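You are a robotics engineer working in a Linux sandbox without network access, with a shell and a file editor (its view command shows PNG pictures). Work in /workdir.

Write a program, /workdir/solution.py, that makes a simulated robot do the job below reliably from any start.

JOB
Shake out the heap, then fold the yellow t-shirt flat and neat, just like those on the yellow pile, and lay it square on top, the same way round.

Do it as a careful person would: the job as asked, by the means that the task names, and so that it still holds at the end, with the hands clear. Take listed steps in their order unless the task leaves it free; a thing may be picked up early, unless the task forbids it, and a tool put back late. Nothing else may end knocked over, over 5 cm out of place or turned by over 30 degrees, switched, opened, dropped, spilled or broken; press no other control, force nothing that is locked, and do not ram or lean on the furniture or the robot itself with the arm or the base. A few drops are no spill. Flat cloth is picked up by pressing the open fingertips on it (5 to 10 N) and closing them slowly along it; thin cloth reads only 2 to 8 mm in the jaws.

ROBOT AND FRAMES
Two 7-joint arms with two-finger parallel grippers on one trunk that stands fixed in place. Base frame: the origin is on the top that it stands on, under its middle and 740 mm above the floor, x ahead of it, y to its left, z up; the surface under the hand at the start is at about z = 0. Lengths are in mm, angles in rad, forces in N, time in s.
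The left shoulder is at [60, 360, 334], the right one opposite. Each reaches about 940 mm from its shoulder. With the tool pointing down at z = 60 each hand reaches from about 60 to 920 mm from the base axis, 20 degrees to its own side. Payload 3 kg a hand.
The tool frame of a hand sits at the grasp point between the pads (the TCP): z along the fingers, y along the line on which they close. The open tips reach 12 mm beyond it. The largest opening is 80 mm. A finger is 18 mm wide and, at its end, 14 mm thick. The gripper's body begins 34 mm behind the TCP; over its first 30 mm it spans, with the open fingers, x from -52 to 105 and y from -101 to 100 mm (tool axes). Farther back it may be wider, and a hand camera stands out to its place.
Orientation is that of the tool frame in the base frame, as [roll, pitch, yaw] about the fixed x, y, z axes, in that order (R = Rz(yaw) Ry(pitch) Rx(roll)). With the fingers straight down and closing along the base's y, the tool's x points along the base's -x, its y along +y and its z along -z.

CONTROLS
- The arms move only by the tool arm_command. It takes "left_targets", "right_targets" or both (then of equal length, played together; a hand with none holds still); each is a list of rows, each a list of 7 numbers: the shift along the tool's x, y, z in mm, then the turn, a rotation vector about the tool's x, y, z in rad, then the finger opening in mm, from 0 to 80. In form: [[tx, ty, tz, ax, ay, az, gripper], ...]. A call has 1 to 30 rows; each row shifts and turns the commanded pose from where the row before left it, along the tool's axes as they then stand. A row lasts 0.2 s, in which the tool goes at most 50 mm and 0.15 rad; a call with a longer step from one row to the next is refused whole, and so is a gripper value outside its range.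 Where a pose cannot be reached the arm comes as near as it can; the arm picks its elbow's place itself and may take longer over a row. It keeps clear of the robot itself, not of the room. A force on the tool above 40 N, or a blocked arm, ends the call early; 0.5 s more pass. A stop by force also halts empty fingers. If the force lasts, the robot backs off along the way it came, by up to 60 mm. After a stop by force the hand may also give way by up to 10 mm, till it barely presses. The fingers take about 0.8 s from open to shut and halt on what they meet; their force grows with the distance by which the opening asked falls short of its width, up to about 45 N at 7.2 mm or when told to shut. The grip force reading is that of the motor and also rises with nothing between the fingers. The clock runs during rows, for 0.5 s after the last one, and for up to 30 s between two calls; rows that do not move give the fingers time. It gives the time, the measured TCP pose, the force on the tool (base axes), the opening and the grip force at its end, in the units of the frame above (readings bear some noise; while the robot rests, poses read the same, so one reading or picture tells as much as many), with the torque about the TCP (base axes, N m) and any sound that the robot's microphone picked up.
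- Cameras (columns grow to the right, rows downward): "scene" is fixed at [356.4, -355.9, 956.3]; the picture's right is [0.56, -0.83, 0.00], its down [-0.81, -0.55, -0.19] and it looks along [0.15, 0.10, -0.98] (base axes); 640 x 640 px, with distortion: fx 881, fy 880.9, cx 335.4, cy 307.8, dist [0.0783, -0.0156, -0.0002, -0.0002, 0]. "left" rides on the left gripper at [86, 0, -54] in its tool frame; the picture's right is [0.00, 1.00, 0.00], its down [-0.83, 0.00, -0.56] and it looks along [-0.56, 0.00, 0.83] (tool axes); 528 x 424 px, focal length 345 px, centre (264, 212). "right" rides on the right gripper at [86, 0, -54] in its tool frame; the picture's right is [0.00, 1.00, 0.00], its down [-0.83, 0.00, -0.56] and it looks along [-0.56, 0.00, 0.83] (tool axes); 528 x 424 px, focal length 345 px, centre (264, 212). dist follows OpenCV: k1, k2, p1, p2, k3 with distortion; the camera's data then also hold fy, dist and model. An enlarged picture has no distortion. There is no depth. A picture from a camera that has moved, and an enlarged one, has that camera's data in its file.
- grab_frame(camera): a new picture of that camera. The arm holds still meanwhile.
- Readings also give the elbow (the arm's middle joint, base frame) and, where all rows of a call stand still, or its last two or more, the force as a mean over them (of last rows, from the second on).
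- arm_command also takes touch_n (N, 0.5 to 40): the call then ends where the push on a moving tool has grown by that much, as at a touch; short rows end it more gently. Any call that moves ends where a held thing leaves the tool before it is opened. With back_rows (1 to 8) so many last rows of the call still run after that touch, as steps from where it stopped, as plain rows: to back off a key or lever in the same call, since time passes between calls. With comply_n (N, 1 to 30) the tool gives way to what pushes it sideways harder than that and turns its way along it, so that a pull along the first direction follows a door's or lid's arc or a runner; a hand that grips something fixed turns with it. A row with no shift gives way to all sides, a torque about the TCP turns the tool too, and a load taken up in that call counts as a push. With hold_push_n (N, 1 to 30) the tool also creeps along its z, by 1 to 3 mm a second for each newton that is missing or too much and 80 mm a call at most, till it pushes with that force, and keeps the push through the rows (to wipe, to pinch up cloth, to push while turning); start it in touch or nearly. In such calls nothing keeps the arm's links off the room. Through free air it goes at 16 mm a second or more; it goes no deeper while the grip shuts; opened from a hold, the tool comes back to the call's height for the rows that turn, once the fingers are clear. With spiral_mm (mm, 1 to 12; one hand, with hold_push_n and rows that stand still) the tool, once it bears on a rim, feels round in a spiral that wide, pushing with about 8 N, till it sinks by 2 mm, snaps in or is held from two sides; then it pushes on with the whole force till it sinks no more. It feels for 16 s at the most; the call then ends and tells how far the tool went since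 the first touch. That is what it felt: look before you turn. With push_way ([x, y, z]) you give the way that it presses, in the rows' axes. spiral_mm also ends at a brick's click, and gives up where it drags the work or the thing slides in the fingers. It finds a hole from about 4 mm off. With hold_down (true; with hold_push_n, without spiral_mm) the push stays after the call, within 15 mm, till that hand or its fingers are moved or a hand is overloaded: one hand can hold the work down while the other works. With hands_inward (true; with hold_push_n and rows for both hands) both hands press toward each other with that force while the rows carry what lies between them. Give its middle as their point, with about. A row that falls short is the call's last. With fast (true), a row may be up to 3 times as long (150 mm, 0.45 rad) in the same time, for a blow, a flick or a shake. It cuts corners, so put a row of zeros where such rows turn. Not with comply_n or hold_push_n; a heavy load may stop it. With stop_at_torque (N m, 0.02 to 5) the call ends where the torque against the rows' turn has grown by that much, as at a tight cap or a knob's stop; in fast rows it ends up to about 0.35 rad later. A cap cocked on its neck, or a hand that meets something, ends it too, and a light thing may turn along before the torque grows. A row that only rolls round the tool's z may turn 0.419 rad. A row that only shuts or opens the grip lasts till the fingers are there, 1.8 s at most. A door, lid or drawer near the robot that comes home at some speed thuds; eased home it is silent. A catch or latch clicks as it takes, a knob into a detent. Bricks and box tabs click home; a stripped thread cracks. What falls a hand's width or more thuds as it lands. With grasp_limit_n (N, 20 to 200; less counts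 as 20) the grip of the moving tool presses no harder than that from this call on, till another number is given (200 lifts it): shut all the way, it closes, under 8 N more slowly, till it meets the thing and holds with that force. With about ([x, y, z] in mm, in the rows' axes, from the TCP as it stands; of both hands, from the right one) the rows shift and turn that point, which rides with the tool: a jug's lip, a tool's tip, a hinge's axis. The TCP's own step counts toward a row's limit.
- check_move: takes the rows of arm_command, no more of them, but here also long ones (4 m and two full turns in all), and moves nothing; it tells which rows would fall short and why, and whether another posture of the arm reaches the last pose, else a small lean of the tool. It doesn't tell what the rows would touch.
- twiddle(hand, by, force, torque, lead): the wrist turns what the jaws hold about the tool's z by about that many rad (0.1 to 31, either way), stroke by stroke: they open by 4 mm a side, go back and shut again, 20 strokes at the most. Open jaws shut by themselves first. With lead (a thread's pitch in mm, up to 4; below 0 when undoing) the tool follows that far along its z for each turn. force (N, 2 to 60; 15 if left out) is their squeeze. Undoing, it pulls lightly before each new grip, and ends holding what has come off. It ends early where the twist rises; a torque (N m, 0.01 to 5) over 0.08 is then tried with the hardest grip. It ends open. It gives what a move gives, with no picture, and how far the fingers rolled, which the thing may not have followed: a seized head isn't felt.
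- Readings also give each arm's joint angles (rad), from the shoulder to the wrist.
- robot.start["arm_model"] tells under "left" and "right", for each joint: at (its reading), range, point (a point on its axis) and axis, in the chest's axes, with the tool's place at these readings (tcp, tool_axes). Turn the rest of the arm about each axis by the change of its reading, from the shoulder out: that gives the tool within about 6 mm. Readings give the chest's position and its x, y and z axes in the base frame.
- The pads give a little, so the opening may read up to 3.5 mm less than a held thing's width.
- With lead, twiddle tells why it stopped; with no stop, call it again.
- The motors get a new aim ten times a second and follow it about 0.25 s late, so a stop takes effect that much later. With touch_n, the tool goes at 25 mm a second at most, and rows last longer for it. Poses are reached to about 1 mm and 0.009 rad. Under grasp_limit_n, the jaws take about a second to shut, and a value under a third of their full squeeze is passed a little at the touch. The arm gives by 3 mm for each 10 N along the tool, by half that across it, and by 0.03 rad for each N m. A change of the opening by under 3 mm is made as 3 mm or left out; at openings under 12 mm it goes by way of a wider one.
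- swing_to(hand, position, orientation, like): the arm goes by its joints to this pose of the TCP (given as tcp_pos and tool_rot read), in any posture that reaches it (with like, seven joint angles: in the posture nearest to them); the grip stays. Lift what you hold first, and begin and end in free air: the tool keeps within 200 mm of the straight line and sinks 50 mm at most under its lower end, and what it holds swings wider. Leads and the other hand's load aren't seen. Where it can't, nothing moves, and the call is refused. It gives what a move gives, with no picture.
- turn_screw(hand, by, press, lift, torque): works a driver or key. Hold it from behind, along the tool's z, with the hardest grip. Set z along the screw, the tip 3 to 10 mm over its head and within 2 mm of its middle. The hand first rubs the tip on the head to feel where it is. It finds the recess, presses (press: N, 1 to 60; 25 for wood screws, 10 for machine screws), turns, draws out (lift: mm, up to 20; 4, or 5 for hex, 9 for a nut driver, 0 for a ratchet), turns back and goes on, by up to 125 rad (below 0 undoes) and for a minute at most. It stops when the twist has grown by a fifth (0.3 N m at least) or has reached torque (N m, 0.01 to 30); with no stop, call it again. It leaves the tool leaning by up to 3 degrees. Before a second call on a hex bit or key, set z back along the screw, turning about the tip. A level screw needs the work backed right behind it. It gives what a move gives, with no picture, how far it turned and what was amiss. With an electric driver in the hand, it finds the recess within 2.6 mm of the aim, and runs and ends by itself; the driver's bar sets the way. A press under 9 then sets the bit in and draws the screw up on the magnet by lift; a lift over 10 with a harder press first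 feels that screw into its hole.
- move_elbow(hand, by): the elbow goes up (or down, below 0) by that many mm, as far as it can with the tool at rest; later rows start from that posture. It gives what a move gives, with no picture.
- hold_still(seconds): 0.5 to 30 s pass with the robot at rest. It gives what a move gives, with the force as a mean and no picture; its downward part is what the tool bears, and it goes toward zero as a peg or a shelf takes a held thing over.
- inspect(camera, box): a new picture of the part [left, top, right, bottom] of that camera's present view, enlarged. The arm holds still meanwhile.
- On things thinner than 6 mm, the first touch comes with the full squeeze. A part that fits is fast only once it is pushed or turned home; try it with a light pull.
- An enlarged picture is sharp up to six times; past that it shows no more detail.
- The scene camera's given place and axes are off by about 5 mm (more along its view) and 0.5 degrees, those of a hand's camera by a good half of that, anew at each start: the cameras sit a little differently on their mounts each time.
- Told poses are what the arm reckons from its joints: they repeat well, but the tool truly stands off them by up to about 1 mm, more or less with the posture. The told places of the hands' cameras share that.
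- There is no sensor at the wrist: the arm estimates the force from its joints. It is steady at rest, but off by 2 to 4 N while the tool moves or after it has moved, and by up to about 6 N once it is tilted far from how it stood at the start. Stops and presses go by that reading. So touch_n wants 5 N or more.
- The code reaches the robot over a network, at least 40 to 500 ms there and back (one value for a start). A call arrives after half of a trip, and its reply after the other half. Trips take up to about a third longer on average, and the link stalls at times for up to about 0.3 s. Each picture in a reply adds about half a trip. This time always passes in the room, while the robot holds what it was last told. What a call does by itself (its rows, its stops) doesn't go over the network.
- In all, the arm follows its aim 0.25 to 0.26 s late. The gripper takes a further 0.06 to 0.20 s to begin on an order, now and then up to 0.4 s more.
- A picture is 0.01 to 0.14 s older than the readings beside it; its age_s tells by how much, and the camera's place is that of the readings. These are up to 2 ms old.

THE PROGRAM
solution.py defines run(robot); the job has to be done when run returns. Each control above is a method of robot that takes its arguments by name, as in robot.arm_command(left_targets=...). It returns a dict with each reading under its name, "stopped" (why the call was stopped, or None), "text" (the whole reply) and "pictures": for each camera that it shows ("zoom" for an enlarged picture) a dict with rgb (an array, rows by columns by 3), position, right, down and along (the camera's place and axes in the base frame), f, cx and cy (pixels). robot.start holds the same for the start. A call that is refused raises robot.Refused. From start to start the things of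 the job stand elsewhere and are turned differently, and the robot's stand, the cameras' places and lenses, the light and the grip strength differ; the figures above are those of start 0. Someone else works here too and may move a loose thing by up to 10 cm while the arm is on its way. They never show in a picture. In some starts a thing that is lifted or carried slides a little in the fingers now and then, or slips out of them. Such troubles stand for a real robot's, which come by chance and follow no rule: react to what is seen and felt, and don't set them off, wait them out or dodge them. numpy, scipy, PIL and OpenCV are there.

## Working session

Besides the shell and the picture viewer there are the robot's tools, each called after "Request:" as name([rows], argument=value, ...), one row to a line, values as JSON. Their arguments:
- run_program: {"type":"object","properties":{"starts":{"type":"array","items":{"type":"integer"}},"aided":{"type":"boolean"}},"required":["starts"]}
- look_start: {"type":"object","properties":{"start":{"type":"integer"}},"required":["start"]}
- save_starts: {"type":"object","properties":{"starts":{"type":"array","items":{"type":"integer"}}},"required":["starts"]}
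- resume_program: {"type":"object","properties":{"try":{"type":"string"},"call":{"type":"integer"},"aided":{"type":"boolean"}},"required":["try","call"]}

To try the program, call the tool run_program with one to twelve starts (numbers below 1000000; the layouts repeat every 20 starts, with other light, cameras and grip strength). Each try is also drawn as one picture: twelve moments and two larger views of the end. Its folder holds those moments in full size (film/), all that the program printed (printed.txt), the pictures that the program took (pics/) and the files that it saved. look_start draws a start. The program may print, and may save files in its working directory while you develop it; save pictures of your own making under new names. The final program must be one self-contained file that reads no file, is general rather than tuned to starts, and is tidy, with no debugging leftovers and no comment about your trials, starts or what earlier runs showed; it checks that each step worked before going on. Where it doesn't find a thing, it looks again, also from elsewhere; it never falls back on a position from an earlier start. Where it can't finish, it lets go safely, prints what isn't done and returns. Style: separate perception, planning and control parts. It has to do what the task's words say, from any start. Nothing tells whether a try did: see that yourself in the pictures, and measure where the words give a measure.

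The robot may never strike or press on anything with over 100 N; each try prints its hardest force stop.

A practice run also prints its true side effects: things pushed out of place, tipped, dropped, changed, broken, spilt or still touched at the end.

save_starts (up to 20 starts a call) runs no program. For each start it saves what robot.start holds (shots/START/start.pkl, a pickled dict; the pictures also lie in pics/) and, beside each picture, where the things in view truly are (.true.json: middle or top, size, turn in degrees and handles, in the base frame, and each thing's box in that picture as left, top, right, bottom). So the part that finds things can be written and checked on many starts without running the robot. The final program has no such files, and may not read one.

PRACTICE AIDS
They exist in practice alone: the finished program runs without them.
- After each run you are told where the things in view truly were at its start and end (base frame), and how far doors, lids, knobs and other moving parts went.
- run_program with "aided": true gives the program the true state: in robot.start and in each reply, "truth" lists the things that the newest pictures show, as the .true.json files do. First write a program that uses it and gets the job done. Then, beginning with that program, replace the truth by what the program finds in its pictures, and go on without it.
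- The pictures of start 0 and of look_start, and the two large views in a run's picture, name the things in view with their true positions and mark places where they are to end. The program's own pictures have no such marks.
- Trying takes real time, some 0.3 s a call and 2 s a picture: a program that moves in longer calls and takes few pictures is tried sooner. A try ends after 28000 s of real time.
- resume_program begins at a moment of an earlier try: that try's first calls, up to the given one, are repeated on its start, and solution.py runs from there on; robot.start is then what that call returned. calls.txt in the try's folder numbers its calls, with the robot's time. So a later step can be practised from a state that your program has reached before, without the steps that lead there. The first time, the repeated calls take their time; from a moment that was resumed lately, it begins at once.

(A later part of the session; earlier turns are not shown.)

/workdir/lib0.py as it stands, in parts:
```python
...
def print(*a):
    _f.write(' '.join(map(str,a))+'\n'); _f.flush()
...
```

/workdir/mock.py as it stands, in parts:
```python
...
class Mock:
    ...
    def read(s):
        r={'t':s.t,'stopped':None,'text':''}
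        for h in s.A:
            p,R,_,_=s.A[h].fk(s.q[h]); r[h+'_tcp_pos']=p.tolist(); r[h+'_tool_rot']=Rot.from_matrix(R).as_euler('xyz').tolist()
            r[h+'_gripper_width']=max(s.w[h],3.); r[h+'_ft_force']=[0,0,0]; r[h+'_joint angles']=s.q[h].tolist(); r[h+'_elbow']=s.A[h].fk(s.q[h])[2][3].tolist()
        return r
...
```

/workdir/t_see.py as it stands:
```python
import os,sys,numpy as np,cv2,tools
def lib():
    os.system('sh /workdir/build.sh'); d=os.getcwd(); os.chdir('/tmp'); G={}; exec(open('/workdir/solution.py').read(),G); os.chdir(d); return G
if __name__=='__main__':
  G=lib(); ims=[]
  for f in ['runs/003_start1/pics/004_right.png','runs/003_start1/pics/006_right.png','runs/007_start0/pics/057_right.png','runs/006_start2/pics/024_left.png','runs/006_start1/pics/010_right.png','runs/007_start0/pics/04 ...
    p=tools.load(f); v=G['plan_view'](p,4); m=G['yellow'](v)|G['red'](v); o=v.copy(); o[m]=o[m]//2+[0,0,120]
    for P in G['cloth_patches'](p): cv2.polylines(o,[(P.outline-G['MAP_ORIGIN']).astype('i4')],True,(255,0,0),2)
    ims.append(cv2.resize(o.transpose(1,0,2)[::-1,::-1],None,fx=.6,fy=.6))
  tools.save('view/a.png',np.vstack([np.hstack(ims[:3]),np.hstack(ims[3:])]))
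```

```bash
cd /workdir; cat src/e_job.py src/dev.py build.sh
```

```text
# ---------------------------------------------------------------- the job

TIME_LIMIT = 2400.0


class Job:
    """Each step looks at the shirt, does one thing to it and names the step that comes next."""

    def __init__(self, robot):
        self.arms, self.planner = Arms(robot), Planner()
        self.hands = Handling(self.arms, self.planner)
        self.misses = self.lays = self.stackings = 0
        self.on_print = None

    def run(self):
        step = self.begin
        for _ in range(150):
            if step is None or self.arms.readings["t"] > TIME_LIMIT:
                break
            try:
                note('STEP', step.__name__)
                step, self.misses = step(), 0
            except Setback as setback:
                note('SETBACK', str(setback)[:150])
                self.misses += 1
                self.hands.clear()
                if not isinstance(setback, Miss) or self.misses > 3:
                    step, self.misses = self.begin, 0
        if step is not None:
            self.hands.clear()
            print("Not done: the shirt does not lie folded and square on the pile.")

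    def deeper(self):
        """How much farther in from the cloth's edge to pinch, after pinches that caught nothing."""
        return 5.0 * self.misses

    def look_at_pile(self):
        for place in PILE_VIEWS:
            pile = find_pile(self.hands.view_from(place))
            if pile:
                self.planner.pile = pile
                return
        if not self.planner.pile:
            raise Setback("the pile is not in view")

    def survey(self, name):
        picture = self.hands.view_from(SURVEY)
        patches = cloth_patches(picture, 4.0, self.planner.pile.hides(picture, 4.0))
        if not patches:
            raise Setback("the shirt is not in view")
        note('look', name, patches[0].area)
        return patches[0]

    def handle(self, wishes, opening, path, *details):
        grips, _ = self.planner.pinches(wishes)
        self.hands.take(grips, opening)
        self.hands.move(*path(grips, *details))

    def hang_by(self, cloth, tip):
        self.handle({"right": tip_wish(cloth, tip, 25 + self.deeper())}, 40, trailing_path)
        self.hands.let_go(["right"], 40)
        return self.stretch_out

    def turn_by(self, shoulder, hem, hem_across):
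        axis = line_heading(dict(left=shoulder, right=hem))
        self.handle(dict(left=(shoulder, axis + 90, axis - 180), right=(hem, axis + 90, axis - 180 * (axis > 100))), 40, turning_path, hem_across)
        self.hands.let_go(HANDS, 30)
        self.lays += 1
        return self.fold_sides

    def carry(self, source, levels, target, length, turn_over=False):
        grips, legs = self.planner.carry(source, levels, target, length - 2 * self.deeper(), turn_over)
        self.hands.take(grips, 60, 8.0)
        self.hands.move(*legs)
        self.hands.let_go(["right"], 26, target.way((-1, 0)))

    def begin(self):
        self.hands.clear()
        self.look_at_pile()
        self.lays = self.stackings = 0
        return self.shake_out

    def shake_out(self):
        cloth = self.survey('heap')

        def effort(tip):
            try:
                return len(cloth.near(tip)) / 25 + self.planner.pinches({"right": tip_wish(cloth, tip, 25)})[1] / 2
            except Setback:
                return np.inf

        return self.hang_by(cloth, min(cloth.corners(), key=effort))

    def stretch_out(self):
        """What hung lowest is a corner of the shirt. Once both ends of the trail are corners, it is spread between them."""
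        cloth = self.survey('cone')
        held = cloth.extreme(direction(-55))
        lowest = cloth.farthest_from(held)
        note('length', norm(lowest - held))
        if norm(lowest - held) < 455:
            return self.hang_by(cloth, lowest)
        self.handle({"left": tip_wish(cloth, lowest, 24 + self.deeper()), "right": tip_wish(cloth, held, 20 + self.deeper())}, 40, spreading_path)
        self.hands.let_go(HANDS, 40)
        return self.open_out

    def open_out(self):
        """With a hem corner at the right end, the shirt can be taken by that and the shoulder above it."""
        cloth = self.survey('diag')
        left, right = cloth.extreme(direction(115)), cloth.extreme(direction(-65))
        shirt = diagonal_shirt(cloth, right, left, -1)
        if not shirt:
            return self.hang_by(cloth, left if diagonal_shirt(cloth, left, right, 1) else cloth.extreme(direction(-5)))
        return self.turn_by(self.shoulder(shirt), right + (22 + self.deeper()) * cloth.inward(right), 135)

    def shoulder(self, shirt):
        across = np.clip(collar_tip(shirt)[1], -62, -42) - 40
        return shirt.place(outermost(shirt, shirt.patch, (1, 0), across - 3, across + 3) - (16 + self.deeper(), 0))

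    def fold_sides(self):
        """Turns the shirt over until it lies smooth and face down with its near side folded; then folds the far side."""
        cloth = self.survey('line')
        shirt = best_fit(cloth, FLAT, FAR_PART, LAY, 70)
        note('fit', LAY.local(shirt.origin), shirt.angle, shirt.quality)
        if shirt.quality < 0.35 or self.lays > 7:
            raise Setback("the shirt does not lie flat")
        edge, flaw = folded_edge(shirt)
        if shows_front(shirt) or shirt.quality < 0.68 - 0.03 * self.lays or flaw > 9 + 1.5 * self.lays:
            across = max(outermost(shirt, cloth, (0, -1), 10, 60)[1], -158) + 58
            hem = outermost(shirt, cloth, (-1, 0), across - 3, across + 3) + (15 + self.deeper(), 0)
            return self.turn_by(self.shoulder(shirt), shirt.place(hem), SIDE)
        opening, inset = 28.0, 8 + self.deeper()
        points = dict(left=cloth.extreme(shirt.way((0.35, -1))) + shirt.way((-13, 9 + inset)),
                      right=cloth.extreme(shirt.way((-1, -1))) + shirt.way((16, inset)))
        radii = {h: -edge.local(p)[1] - 2 * SIDE for h, p in points.items()}
        pulls = dict(left=np.clip(145 - inset - radii["left"], 0, 35), right=0.0)
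        travels = {h: 2 * (radii[h] + pulls[h]) - opening - 6 for h in HANDS}
        note('far fold', radii, pulls, travels)
        self.handle({h: (p, edge.angle + 90, edge.angle - 180) for h, p in points.items()}, opening, folding_path, edge.way((0, 1)), pulls, travels, 12)
        self.hands.let_go(HANDS, 24, edge.way((0, 1)))
        return self.fold_in_half

    def fold_in_half(self):
        cloth = self.survey('strip')
        strip = Packet(cloth, LAY.angle)
        if abs(strip.width - 2 * SIDE) > 22 or strip.length < 395 or strip.sticks_out > 25:
            raise Setback("the sides are not folded straight")
        opening, inset = 34.0, 11 + self.deeper()
        points = {h: cloth.extreme(strip.way((-1, side))) + strip.way((inset, -16 * side)) for h, side in zip(HANDS, (-1, 1))}
        travels = {h: 2 * (strip.length / 2 - LENGTH - strip.local(p)[0]) - opening - 12 for h, p in points.items()}
        note('half fold', travels)
        self.handle({h: (points[h], strip.angle, strip.angle - turn) for h, turn in zip(HANDS, (270, 90))}, opening, folding_path,
                    strip.way((1, 0)), dict.fromkeys(HANDS, 0.0), travels, 18)
        self.hands.let_go(HANDS, 22, strip.way((1, 0)))
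        return self.turn_face_up

    def turn_face_up(self):
        packet = Packet(self.survey('packet'), LAY.angle)
        if abs(packet.length - LENGTH) > 40 or abs(packet.width - 2 * SIDE) > 30:
            raise Setback("the shirt is not folded in half")
        self.carry(packet, (0, 0), TURNED, packet.length, turn_over=True)
        return self.stack

    def stack(self):
        self.look_at_pile()
        cloth = self.survey('turned')
        packet, flowers = Packet(cloth, TURNED.angle), cloth.prints()
        if not flowers or abs(packet.length - LENGTH) > 40 or abs(packet.width - 2 * SIDE) > 30:
            raise Setback("the packet is not neat")
        self.on_print = Frame(flowers[0].local(packet.origin), packet.angle - flowers[0].angle), packet.length
        note('flower', packet.local(flowers[0].origin), flowers[0].angle - packet.angle)
        self.carry(packet, (0, Pile.TOP), self.aim(), packet.length)
        return self.inspect

    def aim(self):
        return Frame(self.planner.pile.place((7, 0)), self.planner.pile.angle)

    def inspect(self):
        picture = self.hands.view_from(PILE_VIEWS[0])
        note('look stacked')
        flowers = [flower for patch in cloth_patches(picture, Pile.TOP + 18) for flower in patch.prints()]
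        if not flowers:
            raise Setback("the packet is not on the pile")
        flower, (relative, length) = min(flowers, key=lambda f: norm(f.origin - self.aim().origin)), self.on_print
        packet = Frame(flower.place(relative.origin), flower.angle + relative.angle)
        offset, twist = self.aim().local(packet.origin), wrap(packet.angle - self.aim().angle)
        note('stacked', offset, twist)
        self.stackings += 1
        if np.abs(offset).max() + 1.5 * abs(twist) > 16 and self.stackings < 2:
            self.carry(packet, (Pile.TOP, Pile.TOP), self.aim(), length)
            return self.inspect
        return None


def run(robot):
    Job(robot).run()


import time as _t, json as _j, traceback as _tb
_log=open('log.txt','w')
def _f(x):
    if isinstance(x,dict): return '{'+' '.join(f'{k}:{_f(v)}' for k,v in x.items())+'}'
    if isinstance(x,(list,tuple,np.ndarray)): return '['+' '.join(_f(v) for v in x)+']'
    if isinstance(x,(float,np.floating)): return '%.0f'%x if abs(x)>=20 else '%.2f'%x
    return str(x)
def note(*a):
    _log.write(' '.join(_f(x) for x in a)+'\n'); _log.flush()
class _Spy:
    def __init__(s,r): s._r=r; s.start=r.start; s.Refused=r.Refused; s.n=0; s.t0=_t.time()
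    def __getattr__(s,name):
        def call(**kw):
            r=getattr(s._r,name)(**kw); s.n+=1
            if 'left_tcp_pos' in r:
                hs=[h for h in HANDS if h+'_targets' in kw] or HANDS
                note(' #%d t=%.1f/%d'%(s.n,r['t'],_t.time()-s.t0),'PUSH' if 'hold_push_n' in kw else '' if name=='arm_command' else name,*[f"{h[0]}{_f(r[h+'_tcp_pos'])} w{r[h+'_gripper_width']} F{np.round(r[h+'_ft_force']).astype(int).tolist()} q3={r[h+'_joint angles'][2]:.1f} e{_f(r[h+'_elbow'])}" for h in hs],(r['stopped'] or '')[:110],*[l[:200] for l in r['text'].split('\n') if 'out of reach' in l or 'sound' in l or 'heard' in l])
            elif 'truth' in r:
                T=r['truth']; T=T['things'] if isinstance(T,dict) else T
                for t in T:
                    if t['name']=='yellow t-shirt': note(' #%d TRUE'%s.n,kw.get('camera'),t.get('own_corners'),t.get('neck'),t.get('lies_open'),t.get('top_z'),'box',t.get('corners'))
            elif name=='grab_frame': note(' #%d PIC'%s.n,kw['camera'])
            return r
        return call
_run=run
def run(robot):
    try: _run(_Spy(robot))
    except Exception as e:
        note('EXC',_tb.format_exc()[-600:]); print('EXC',repr(e)[:150])
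TIME_LIMIT = 520.0
cd /workdir; cat src/a_base.py src/b_see.py src/c_plan.py src/d_control.py src/e_job.py $1 src/dev.py > solution.py
```

```bash
cd /workdir; ls runs | tail -30; ls runs/017_start21 runs/017_start21/film; cat ov.py; cat summ.py; python3 summ.py 017
```

```text
013_start0
014_start0
014_start1
014_start2
014_start3
015_start0
015_start1
015_start10
015_start11
015_start2
015_start3
015_start4
015_start5
015_start6
015_start7
015_start8
015_start9
016_start1
017_start12
017_start13
017_start14
017_start15
017_start16
017_start17
017_start18
017_start19
017_start20
017_start21
017_start22
017_start24
runs/017_start21:
calls.txt
film
film.png
log.txt
pics
printed.txt
solution.py

runs/017_start21/film:
00_0s.png
01_27s.png
02_49s.png
03_82s.png
04_119s.png
05_143s.png
06_194s.png
07_233s.png
08_291s.png
09_373s.png
10_439s.png
11_539s.png
"""ov.py cols scale run:start:name[:index] ...: surveys drawn in the LAY frame"""
import sys,numpy as np,cv2,tools,seq
from t_see import lib
G=lib(); G['note']=lambda *a:None; L=G['LAY']; P=G['FLAT']
def cloth(p): return [q for q in G['cloth_patches'](p,4) if q.inside.mean(0)[1]>-480][0]
def draw(f,s,name,z=4):
    F,A,C={'turned':(G['TURNED'],(-160,160),(-140,140)),'packet':(L,(170,490),(-140,140)),'strip':(L,(-50,480),(-140,150)),'diag':(L,(-110,520),(-290,190)),'cone':(L,(-130,520),(-230,190))}.get(name,(L,(-60,480),(-290,170)))
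    p=tools.load(f); a,c=np.meshgrid(np.arange(A[1],A[0],-s),np.arange(C[0],C[1],s)); xy=F.place(np.dstack([a,c]))
    u,v,_=tools.project(p,np.dstack([xy,np.full(a.shape,z)])); im=cv2.remap(p['rgb'],u.astype('f4'),v.astype('f4'),cv2.INTER_CUBIC)
    im=np.clip(im*(220./np.percentile(im[...,0],97)),0,255).astype('u1')
    px=lambda q:np.column_stack([(A[1]-q[:,0])/s,(q[:,1]-C[0])/s]).round().astype('i4')
    if name=='line':
        sh=G['best_fit'](cloth(p),P,G['FAR_PART'],L,70)
        cv2.polylines(im,[px(L.local(sh.place(P.corners)))],True,(255,0,0),1)
    q=f.split('/'); cv2.putText(im,q[1].split('start')[-1]+':'+q[-1][:3],(3,im.shape[0]-6),0,0.5,(255,0,255),2)
    return im
def sheet(ims,cols):
    h,w=max(i.shape[0] for i in ims),max(i.shape[1] for i in ims); ims=[np.pad(i,((0,h-i.shape[0]),(0,w-i.shape[1]),(0,0))) for i in ims]
    while len(ims)%cols: ims.append(ims[0]*0)
    tools.save('view/a.png',np.vstack([np.hstack(ims[i:i+cols]) for i in range(0,len(ims),cols)]))
if __name__=='__main__':
    cols,s=int(sys.argv[1]),float(sys.argv[2]); ims=[]
    for a in sys.argv[3:]:
        run,ks,names,*i=a.split(':')
        for k in ks.split(','):
            fs=[(n,f) for n,f in seq.looks(f'runs/{run}_start{k}') if n in names.split(',')]
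            ims+=[draw(f,s,n) for n,f in (fs if not i else fs[int(i[0]):int(i[1]) if len(i)>1 and i[1] else None] if len(i)>1 else [fs[int(i[0])]])]
    sheet(ims,cols)
import sys,re,glob
run=sys.argv[1]; ks=sys.argv[2:] or sorted((d.split('start')[-1] for d in glob.glob(f'runs/{run}_start*')),key=int)
for k in ks:
    out=[]
    for l in open(f'runs/{run}_start{k}/log.txt'):
        w=l.split()
        if l.startswith('look'): out.append({'heap':'H','cone':'c','diag':'d','line':'L','strip':'S','packet':'P','turned':'T','stacked':'X'}.get(w[1],w[1]))
        elif l.startswith('fit'): out[-1]+=w[-1][2:]
        elif l.startswith('edge'): out[-1]+='/%.0f'%float(w[-1])
        elif l.startswith('neckline'): out[-1]+='u' if int(w[1])>57 or int(w[3])>100 else ''
        elif l.startswith('packet'): out[-1]+='(%s x %s o%s f%s)'%(w[5],w[6],w[8],w[10])
        elif l.startswith('stacked'): out[-1]+=''.join(x+' ' for x in w[1:])
        elif l.startswith('SETBACK'): out.append('!<'+' '.join(w[1:])[:52]+'>')
        elif l.startswith('EXC'): out.append('EXC')
    print(k+':',' '.join(out))
12: H c c c c d c d L91/3u L90/3 S(433 x 183 o4.54 f0.96) P(217 x 197 o3.19 f0.94) T(222 x 176 o4.07 f0.93) X[8.49 -12.47] -13.36  X[15.54 -4.90] -25 
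13: H c c c d L72/15u L79/3 S(428 x 176 o11.93 f0.98) P(218 x 190 o1.85 f0.94) T(218 x 165 o11.34 f0.96) X[-1.22 0.25] -8.07 
14: H c c d c c c d c c d c c c c d L59/4 L31 !<the shirt does not lie flat> H c
15: H c d c d L78/4 L90/3 L90/4u L66/2 S(424 x 179 o14.96 f0.99) P(231 x 197 o3.32 f0.92) T(273 x 172 o17.55 f0.95) !<the packet is not neat> H c c c !<stopped in row 2 (left hand): the force on the tool > H c d
16: H c c c d L46/31u L77/10 L87/6u L78/1 S(433 x 181 o12.35 f0.99) !<stopped in row 5 (left hand): the arm was blocked (a> H c c d c d L37/15u L51/52
17: H c d c c c d L38/80 L62/35 L34 !<the shirt does not lie flat> H c d c d c d c d
18: H c d c d L87/6 L91/3u L68/1 !<no way to reach [[415.0, 7.0], [556.0, -189.0]]> H c d c d L34 !<the shirt does not lie flat> H c d c d
19: H c c c c d c d L55/8 L63/20 L66/12 L61/21 L62/13 L41/15 L21 !<the shirt does not lie flat> H c
20: H c c c d L57/13u L58/17 L61/6u L63/8 L68/3 L55/2 L62/3 S(425 x 179 o17.42 f0.98) P(222 x 203 o3.39 f0.91) T(227 x 197 o10.16 f0.85) !<the packet is not neat> H c c
21: H c c d L86/3u L86/4 S(433 x 183 o6.41 f0.99) P(232 x 206 o4.08 f0.94) T(240 x 198 o11.30 f0.88) !<the packet is not neat> H c d c d c d L90/4 L83/7 L79/1
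22: H c d c d L63/8 L74/9 L84/15 L68/4 !<no way to reach [[439.0, -11.0], [548.0, -197.0]]> H !<stopped in row 10 (right hand): the force on the too> H c c d c d c d c d
24: H c c c c c d c d L60/11u L82/18 L90/2u L73/2 L77/0 S(421 x 170 o21 f1.01) P(228 x 203 o7.35 f0.91) T(239 x 200 o9.40 f0.88) !<the packet is not neat> H c
```

```bash
cd /workdir; grep -n -A40 "STEP turn_face_up" runs/017_start21/log.txt | cut -c1-220 | head -70; ls x
```

```text
132:STEP turn_face_up
133-  plan 13 strain [0.00 0.00 0.00 0.41 0.00 0.00 0.60] at 0 lean [6.88 5.69]
134- #66 t=206.9/1450  l[482 228 421] w79.9 F[-2, 0, 1] q3=2.1 e[158 573 561] r[429 -241 500] w79.4 F[-2, -1, 1] q3=-0.3 e[98 -364 658] 
135- #67 t=211.4/1456 swing_to l[480 229 420] w79.9 F[1, 0, -1] q3=0.0 e[23 371 658] r[429 -240 500] w79.4 F[-1, -1, 1] q3=-0.3 e[98 -364 658] 
136- #68 t=213.0/1457 swing_to l[480 229 420] w79.9 F[1, 0, -1] q3=0.0 e[23 370 658] r[430 -240 500] w79.4 F[-2, 1, 1] q3=0.1 e[97 -349 658] 
137- #69 TRUE right [[277 -48 26] [195 -115 20] [324 -75 10.00] [265 -135 19.00]] [211 -47 2.00] 0.29 43 box [[147 -96 10.00] [250 -278 14.00] [408 -178 17.00] [312 -18.00 5.00]]
138-look packet 45014
139-packet [262 -139] 123 size 232 206 out 4.08 full 0.94
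140-carry plan 1.04 9 [318 -224 22 33 9.00 0.00] [404 -362 28 178 8.15 -25]
141-grips {right:[318 -224 22 33 9.00 0.00]}
142-  plan 10 strain [0.56 0.00 0.00 0.00] at 8 lean [7.79]
143- #70 t=216.6/1466  r[318 -225 28] w59.5 F[-1, 1, -2] q3=0.1 e[195 -310 627] 
144- #71 t=218.2/1483 PUSH r[317 -225 18.60] w59.5 F[0, 0, 9] q3=0.1 e[207 -307 621] 
145- #72 t=220.1/1514 PUSH r[316 -226 19.40] w8.2 F[-1, -1, 8] q3=0.1 e[205 -306 621] 
146-  plan 57 strain [1.04 0.00 0.06 0.00] at 49 lean [0.00]
147- #73 t=226.8/1606  r[338 -92 297] w7.0 F[-2, 0, -3] q3=-0.1 e[12.20 -431 649] 
148- #74 t=232.9/1668  r[402 -363 28] w6.7 F[0, 0, -1] q3=-2.3 e[180 -555 567] 
149-  plan 5 strain [0.42 0.00 0.00 0.00] at 3 lean [4.46]
150- #75 t=234.8/1689  r[403 -388 123] w25.7 F[-1, 1, -1] q3=-1.6 e[40 -575 579] 
151-STEP stack
152-  plan 16 strain [0.06 0.00 0.00 0.00] at 0 lean [1.13]
153- #76 t=239.0/1697  r[250 -548 381] w79.7 F[0, -1, -1] q3=-0.3 e[-62 -367 637] 
154- #77 TRUE right [[346 -187 16.00] [479 -230 15.00] [352 -236 35] [406 -253 14.00]] [413 -197 4.00] 0.27 48 box [[307 -344 17.00] [487 -391 16.00] [464 -174 16.00] [345 -160 21]]
155-pile [[[235 -604] 4.35 0.96]]
156-  plan 7 strain [0.00 0.00 0.00 0.00] at 0 lean [0.00]
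157- #78 t=242.2/1701  r[431 -240 498] w79.7 F[-2, 0, 0] q3=0.1 e[98 -347 658] 
158- #79 TRUE right [[346 -187 16.00] [479 -230 15.00] [352 -236 35] [406 -253 14.00]] [413 -197 4.00] 0.27 48 box [[307 -344 17.00] [487 -391 16.00] [464 -174 16.00] [345 -160 21]]
159-look turned 41558
160-packet [404 -274] 80 size 240 198 out 11.30 full 0.88
161-SETBACK the packet is not neat
162- #80 t=245.4/1705  l[480 230 420] w40.1 F[1, 1, 0] q3=0.0 e[22 371 658] r[431 -241 498] w39.8 F[-1, 1, 0] q3=0.1 e[98 -347 658] 
163-  plan 1 strain [0.00 0.00 0.00 0.00 0.00 0.00 0.00] at 0 lean [0.00 0.00]
164- #81 t=246.2/1707  l[480 230 420] w40.1 F[1, 0, 0] q3=0.0 e[22 371 658] r[431 -241 498] w39.8 F[-1, 1, 0] q3=0.1 e[98 -347 658] 
165-  plan 1 strain [0.00 0.00 0.00 0.00 0.00 0.00 0.00] at 0 lean [0.00 0.00]
166- #82 t=247.1/1707  l[480 230 420] w40.1 F[1, 0, 0] q3=0.0 e[22 371 658] r[431 -241 498] w39.8 F[-2, 0, 0] q3=0.1 e[98 -347 658] 
167-STEP begin
168- #83 t=248.2/1708  l[480 230 420] w40.1 F[1, 1, 0] q3=0.0 e[22 371 658] r[431 -241 498] w39.8 F[-2, 0, 0] q3=0.1 e[98 -347 658] 
169-  plan 1 strain [0.00 0.00 0.00 0.00 0.00 0.00 0.00] at 0 lean [0.00 0.00]
170- #84 t=249.0/1709  l[480 230 420] w40.1 F[1, 1, 0] q3=0.0 e[22 371 658] r[431 -241 498] w39.8 F[-1, 1, 0] q3=0.1 e[98 -347 658] 
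171-  plan 1 strain [0.00 0.00 0.00 0.00 0.00 0.00 0.00] at 0 lean [0.00 0.00]
172- #85 t=249.9/1710  l[480 230 420] w40.1 F[1, 1, 0] q3=0.0 e[22 371 658] r[431 -241 498] w39.8 F[-2, 0, 0] q3=0.1 e[98 -347 658] 
carry1.py
carry2.py
carry3.py
elbow.py
probe.py
reach.py
```

```bash
cd /workdir; python3 ov.py 4 0.8 017:12,13,21,24:packet:0 017:12,13,21,24:turned:0; cat x/carry3.py
```

```text
def run(robot):
    job = Job(robot); arms, plan = job.arms, job.plan
    job.look_at_pile()
    angle = 128
    packet = job.survey('packet')
    u = direction(angle)
    along = (packet.outline - packet.centre) @ u
    across = (packet.outline - packet.centre) @ left_of(u)
    middle = (across[along < -40].max() + across[along < -40].min()) / 2
    edge = along[abs(across - middle) < 12].min()
    point = packet.centre + u * (edge + 14) + left_of(u) * middle
    grip = job.take({"right": (point, angle, angle - 90)}, 60, 8, 6)["right"]
    L = 195
    arms.follow(dict(left=pose((400, 150), 330, -90, -30), speed=400))
    legs = [plan.leg(right=moved(grip, *(u * L * (1 - np.cos(a))), L * np.sin(a))) for a in np.radians([20, 45, 70, 90])]
    arms.follow(*legs, dict(right=moved(legs[-1]['right'], z=60)), dict(right=pose((400, -200), 280, 180), speed=150), dict(right=pose((400, -200), 280, 180), rows=3))
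    arms.picture("left")
    end = np.array([400., -350.])
    p = lambda s, z, roll=0, **o: dict(right=pose(end + (0, s), z, 180, 0, roll), **o)
    arms.follow(p(L + 10, L + 50), p(L + 10, L + 50, rows=3), p(L - 20, L + 5, speed=150), p(L * .45, L * .62, -15, speed=150))
    arms.picture("left")
    arms.follow(p(20, 55, -25, speed=150), p(0, 32, -25, speed=100))
    job.let_go(["right"], 40)
    job.survey('end')
    arms.follow(dict(right=pose((400, -450), 150, 90, -10), speed=400, open=80)); arms.picture("right")
```

View /workdir/view/a.png

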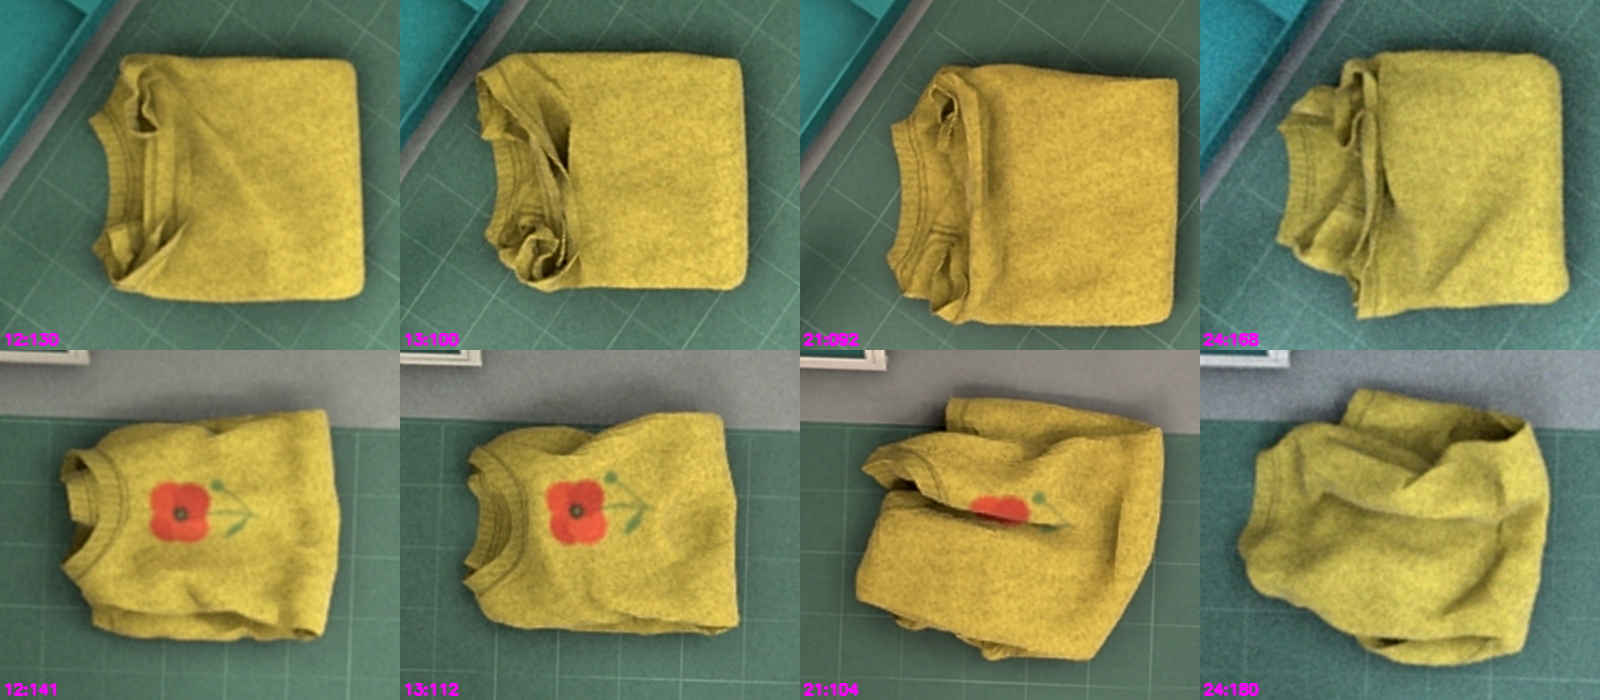

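View /workdir/runs/017_start13/film.png

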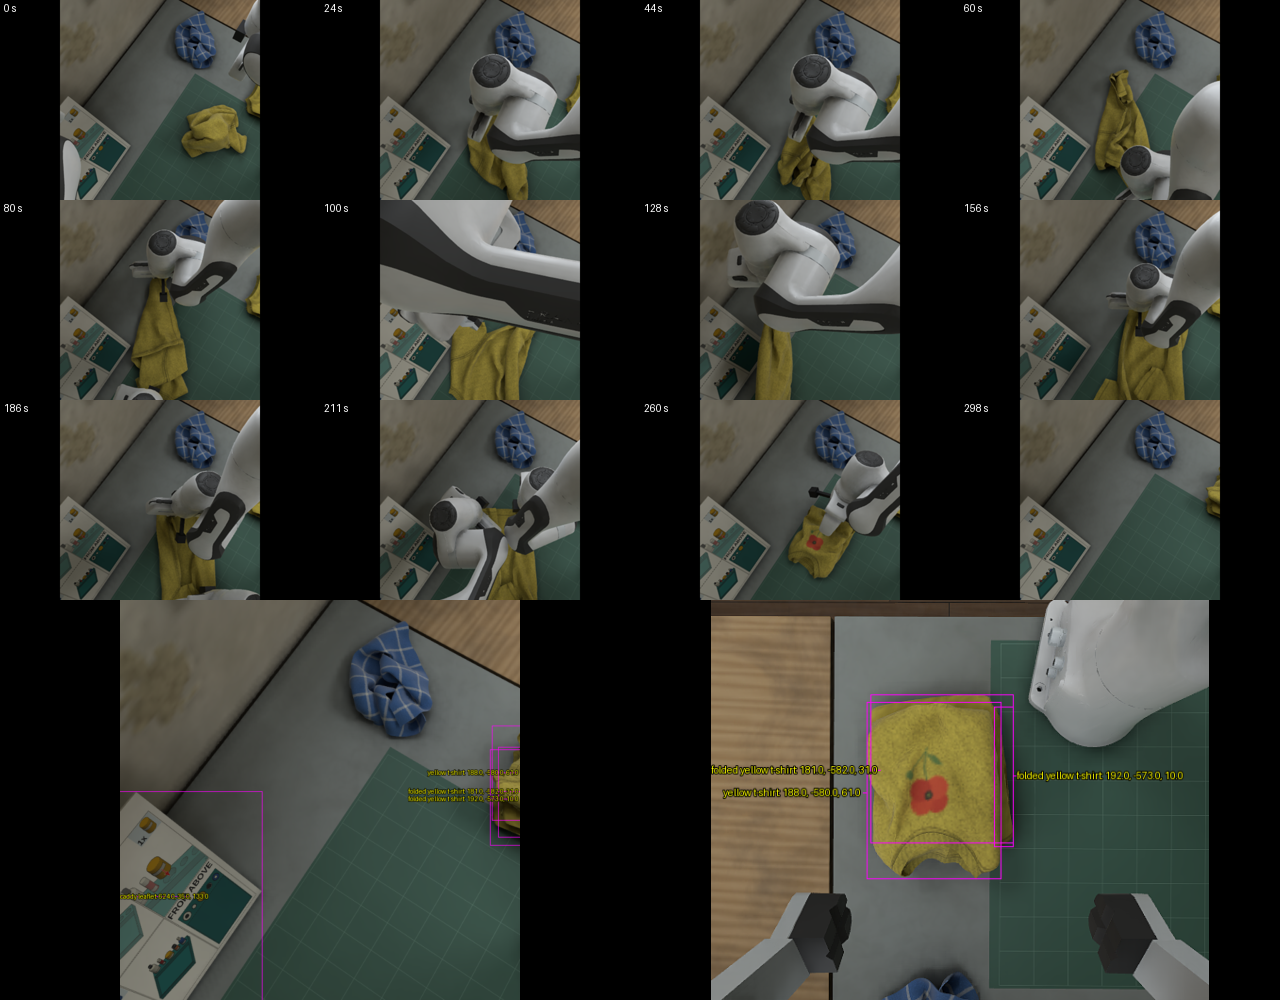

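```bash
cd /workdir; python3 ov.py 6 2.0 017:12,13,15,16,18,21,22:line; for k in 15 18; do grep -E "^(STEP|fit|edge|neck|look|SETB)" runs/017_start$k/log.txt | grep -A3 "look line" | cut -c1-120 | head -20; done
```

```text
look line 104234
fit [13.87 60] 120 0.78
edge [103 97 94 92 89 85 84 73] crooked 3.95
neckline 43 red 0
--
look line 114681
fit [0.54 -4.96] 127 0.90
edge [115 112 109 105 102 100 99 99] crooked 2.69
neckline -3 red 0
--
look line 109706
fit [3.43 10.95] 126 0.90
edge [102 98 94 91 90 89 91 90] crooked 3.50
neckline 111 red 0
--
look line 108289
fit [6.06 24] 126 0.66
edge [81 78 79 80 80 79 80 79] crooked 1.51
neckline -2 red 0
look line 117426
fit [-15.92 3.33] 125 0.87
edge [142 132 124 120 116 110 104 103] crooked 5.74
neckline 2 red 0
--
look line 110869
fit [4.37 -3.34] 127 0.91
edge [109 104 100 96 93 93 93 92] crooked 3.34
neckline 112 red 0
--
look line 110974
fit [8.22 -4.66] 128 0.68
edge [99 95 94 92 90 88 86 85] crooked 1.20
neckline -3 red 0
--
look line 102112
fit [69 -93] 154 0.34
SETBACK the shirt does not lie flat
STEP begin
```

View /workdir/view/a.png

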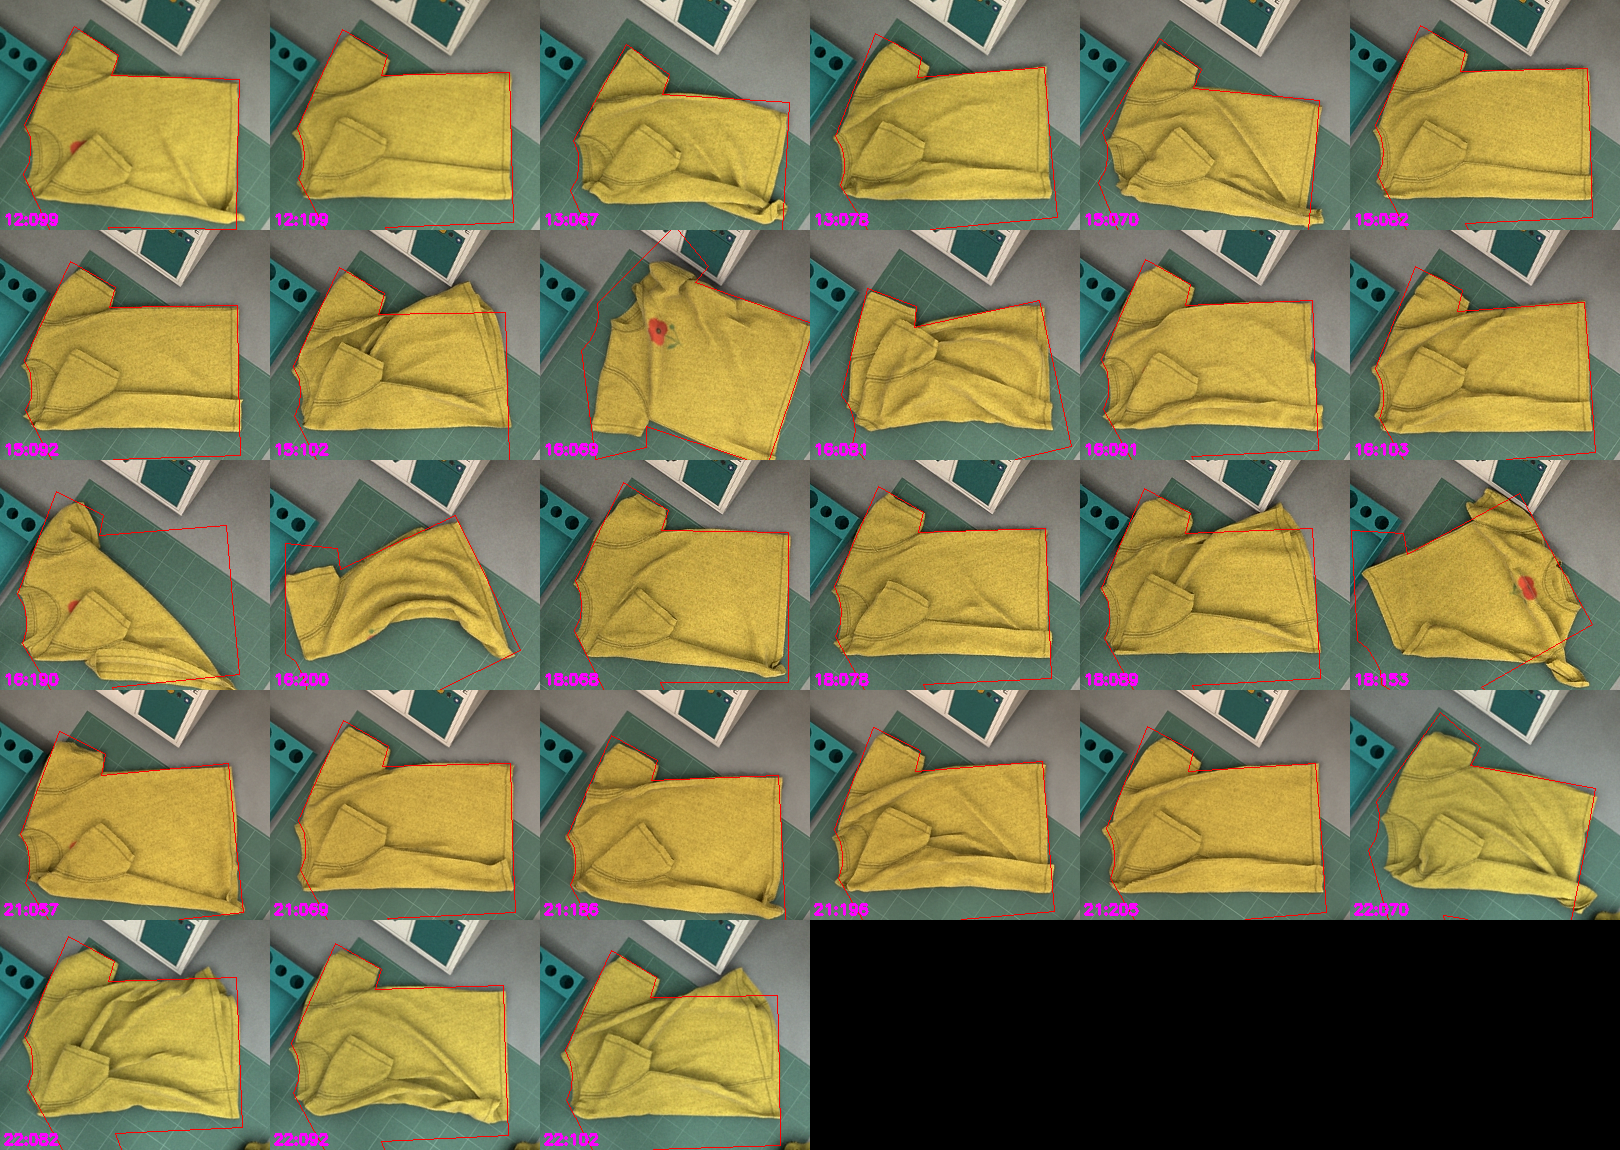

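```bash
cd /workdir; cat > gw.py <<'E'
import sys,re,glob
run=sys.argv[1]
for d in sorted(glob.glob(f'runs/{run}_start*'),key=lambda d:int(d.split('start')[-1])):
    L=open(d+'/log.txt').read().split('\n'); out=[]
    for i,l in enumerate(L):
        if l.startswith('look line'):
            j=i
            while not L[j].startswith('grips'): j-=1
            seg=L[j:i]; hs=[s for s in seg if s.startswith(' #') and ' w' in s and 't=' in s]
            push=[s for s in hs if 'PUSH' in s]
            z=re.findall(r'([lr])\[\S+ \S+ (\S+)\] w(\S+)',push[0])
            after=hs[hs.index(push[-1])+1]
            w=re.findall(r'([lr])\[[^\]]*\] w(\S+)',after)
            n=re.search(r'#(\d+)',L[i-1]).group(1)
            fit=[s for s in L[i:i+4] if s.startswith('fit')][0].split()[-1]
            nk=[s for s in L[i:i+5] if s.startswith('neck')]
            out.append(f"{int(n)}: z{'/'.join(x[1][:4] for x in z)} w{'/'.join(x[1] for x in w)} q{fit[2:]}{'u' if nk and (int(nk[0].split()[1])>57 or int(nk[0].split()[3])>100) else ''}")
    print(d.split('start')[-1],' | '.join(out))
E
python3 gw.py 017
```

```text
12 75: z15.1/17.0 w3.5/3.5 q91u | 83: z15.3/15.5 w3.9/3.9 q90
13 49: z17.2/21 w3.4/4.2 q72u | 57: z14.9/15.9 w4.2/3.8 q79
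14 140: z16.9/18.6 w3.7/3.4 q59 | 150: z15.0/17.3 w3.7/3.1 q31
15 50: z17.6/17.1 w3.7/3.2 q78 | 59: z14.7/15.3 w3.8/4.0 q90 | 67: z14.8/15.2 w3.5/4.0 q90u | 75: z14.7/15.3 w3.2/2.9 q66
16 49: z14.4/15.1 w2.4/3.8 q46u | 58: z14.9/16.3 w3.4/3.8 q77 | 66: z16.1/14.9 w3.4/3.1 q87u | 75: z14.7/15.1 w3.8/3.4 q78 | 151: z14.5/18.7 w3.9/3.6 q37u | 160: z14.9/16.1 w3.8/2.9 q51
17 67: z15.3/19.3 w4.4/3.6 q38 | 75: z15.2/15.2 w4.0/4.2 q62 | 83: z17.0/17.1 w4.2/3.4 q34
18 49: z14.2/17.2 w4.1/3.3 q87 | 57: z14.2/15.4 w4.1/3.7 q91u | 65: z14.4/15.3 w3.7/2.6 q68 | 120: z15.8/14.4 w3.3/4.1 q34
19 76: z17.2/18.4 w3.3/4.2 q55 | 84: z14.9/16.9 w4.0/4.6 q63 | 92: z15.5/15.4 w4.0/3.5 q66 | 100: z15.4/16.8 w3.7/4.4 q61 | 108: z15.3/15.9 w3.3/3.3 q62 | 116: z15.0/16.5 w4.0/4.4 q41 | 126: z16.6/19.2 w3.5/3.1 q21
20 49: z17.1/17.5 w3.5/3.8 q57u | 57: z14.8/14.8 w3.8/2.6 q58 | 65: z14.5/16.7 w3.8/3.8 q61u | 73: z14.5/14.6 w3.5/2.9 q63 | 82: z14.7/14.6 w3.8/4.5 q68 | 90: z14.7/14.8 w3.2/3.8 q55 | 98: z14.5/14.7 w3.8/3.8 q62
21 43: z16.9/17.9 w3.1/3.4 q86u | 51: z14.9/14.5 w3.6/3.4 q86 | 150: z18.2/15.4 w3.6/3.1 q90 | 159: z18.4/14.4 w3.6/3.6 q83 | 167: z16.7/14.4 w3.8/4.1 q79
22 51: z20/19.0 w2.8/2.5 q63 | 60: z15.5/15.5 w3.4/2.8 q74 | 68: z16.6/13.9 w2.5/2.5 q84 | 76: z16.6/15.4 w3.1/2.2 q68
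24 84: z16.4/19.4 w3.0/5.0 q60u | 92: z15.0/15.0 w3.8/2.8 q82 | 100: z14.7/15.2 w3.8/3.2 q90u | 108: z14.8/15.2 w3.8/2.5 q73 | 116: z15.8/15.1 w3.2/3.5 q77
```

```bash
cd /workdir; python3 ov.py 6 2.0 017:14,17,19,20,24:line
```

```text
(no output)
```

View /workdir/view/a.png

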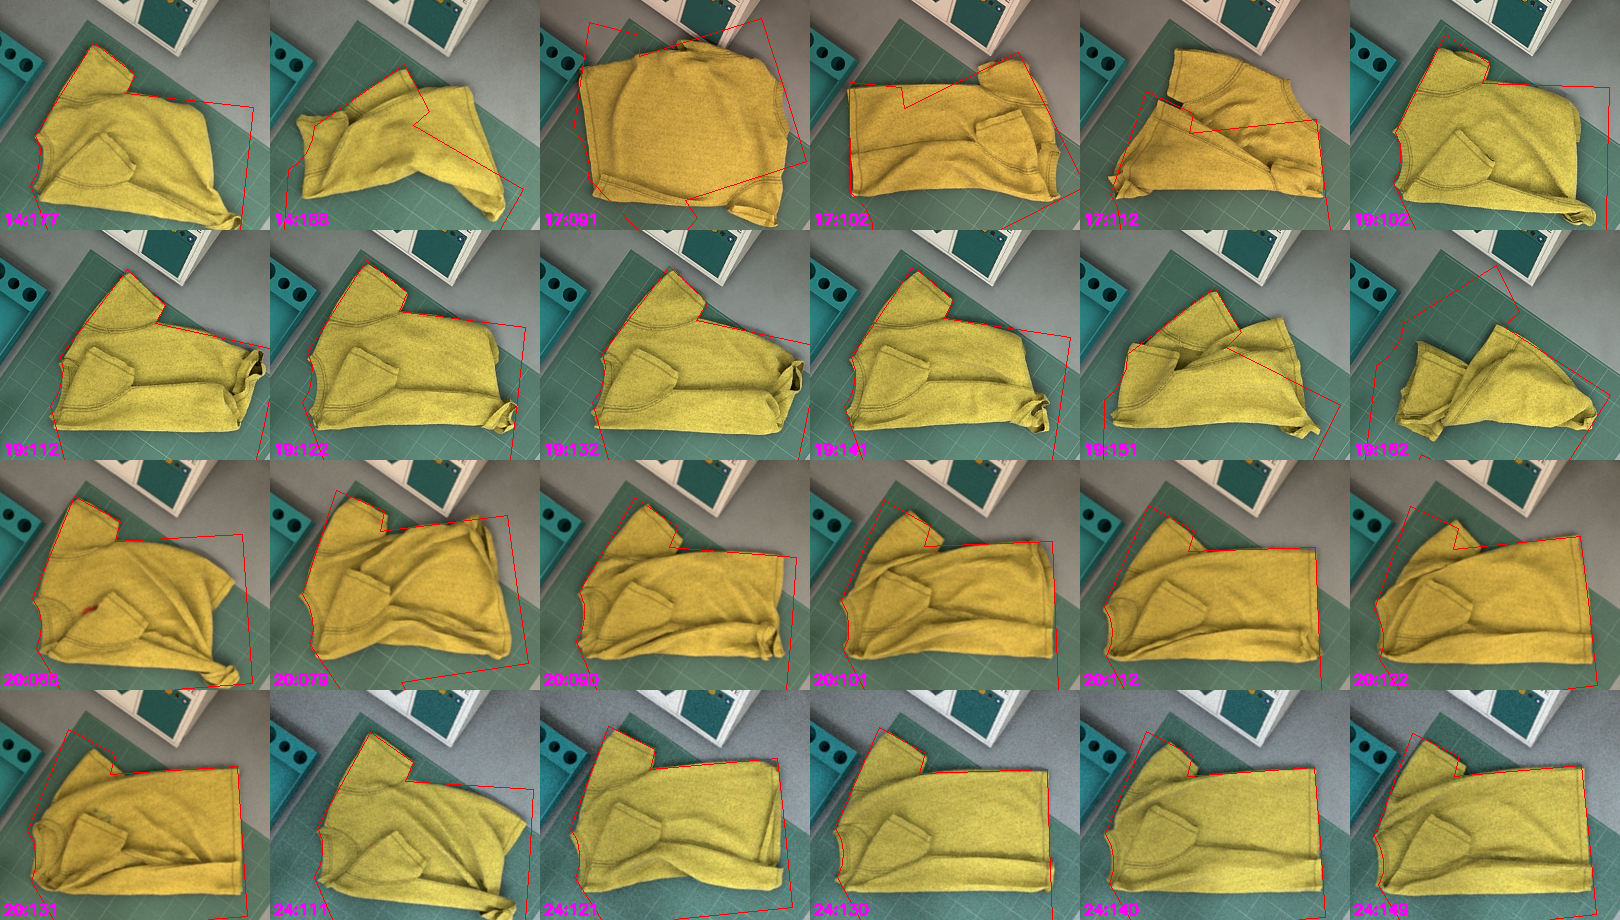

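```bash
cd /workdir; python3 ov.py 3 1.0 017:20:line:3:6 017:24:line:2:5
```

```text
(no output)
```

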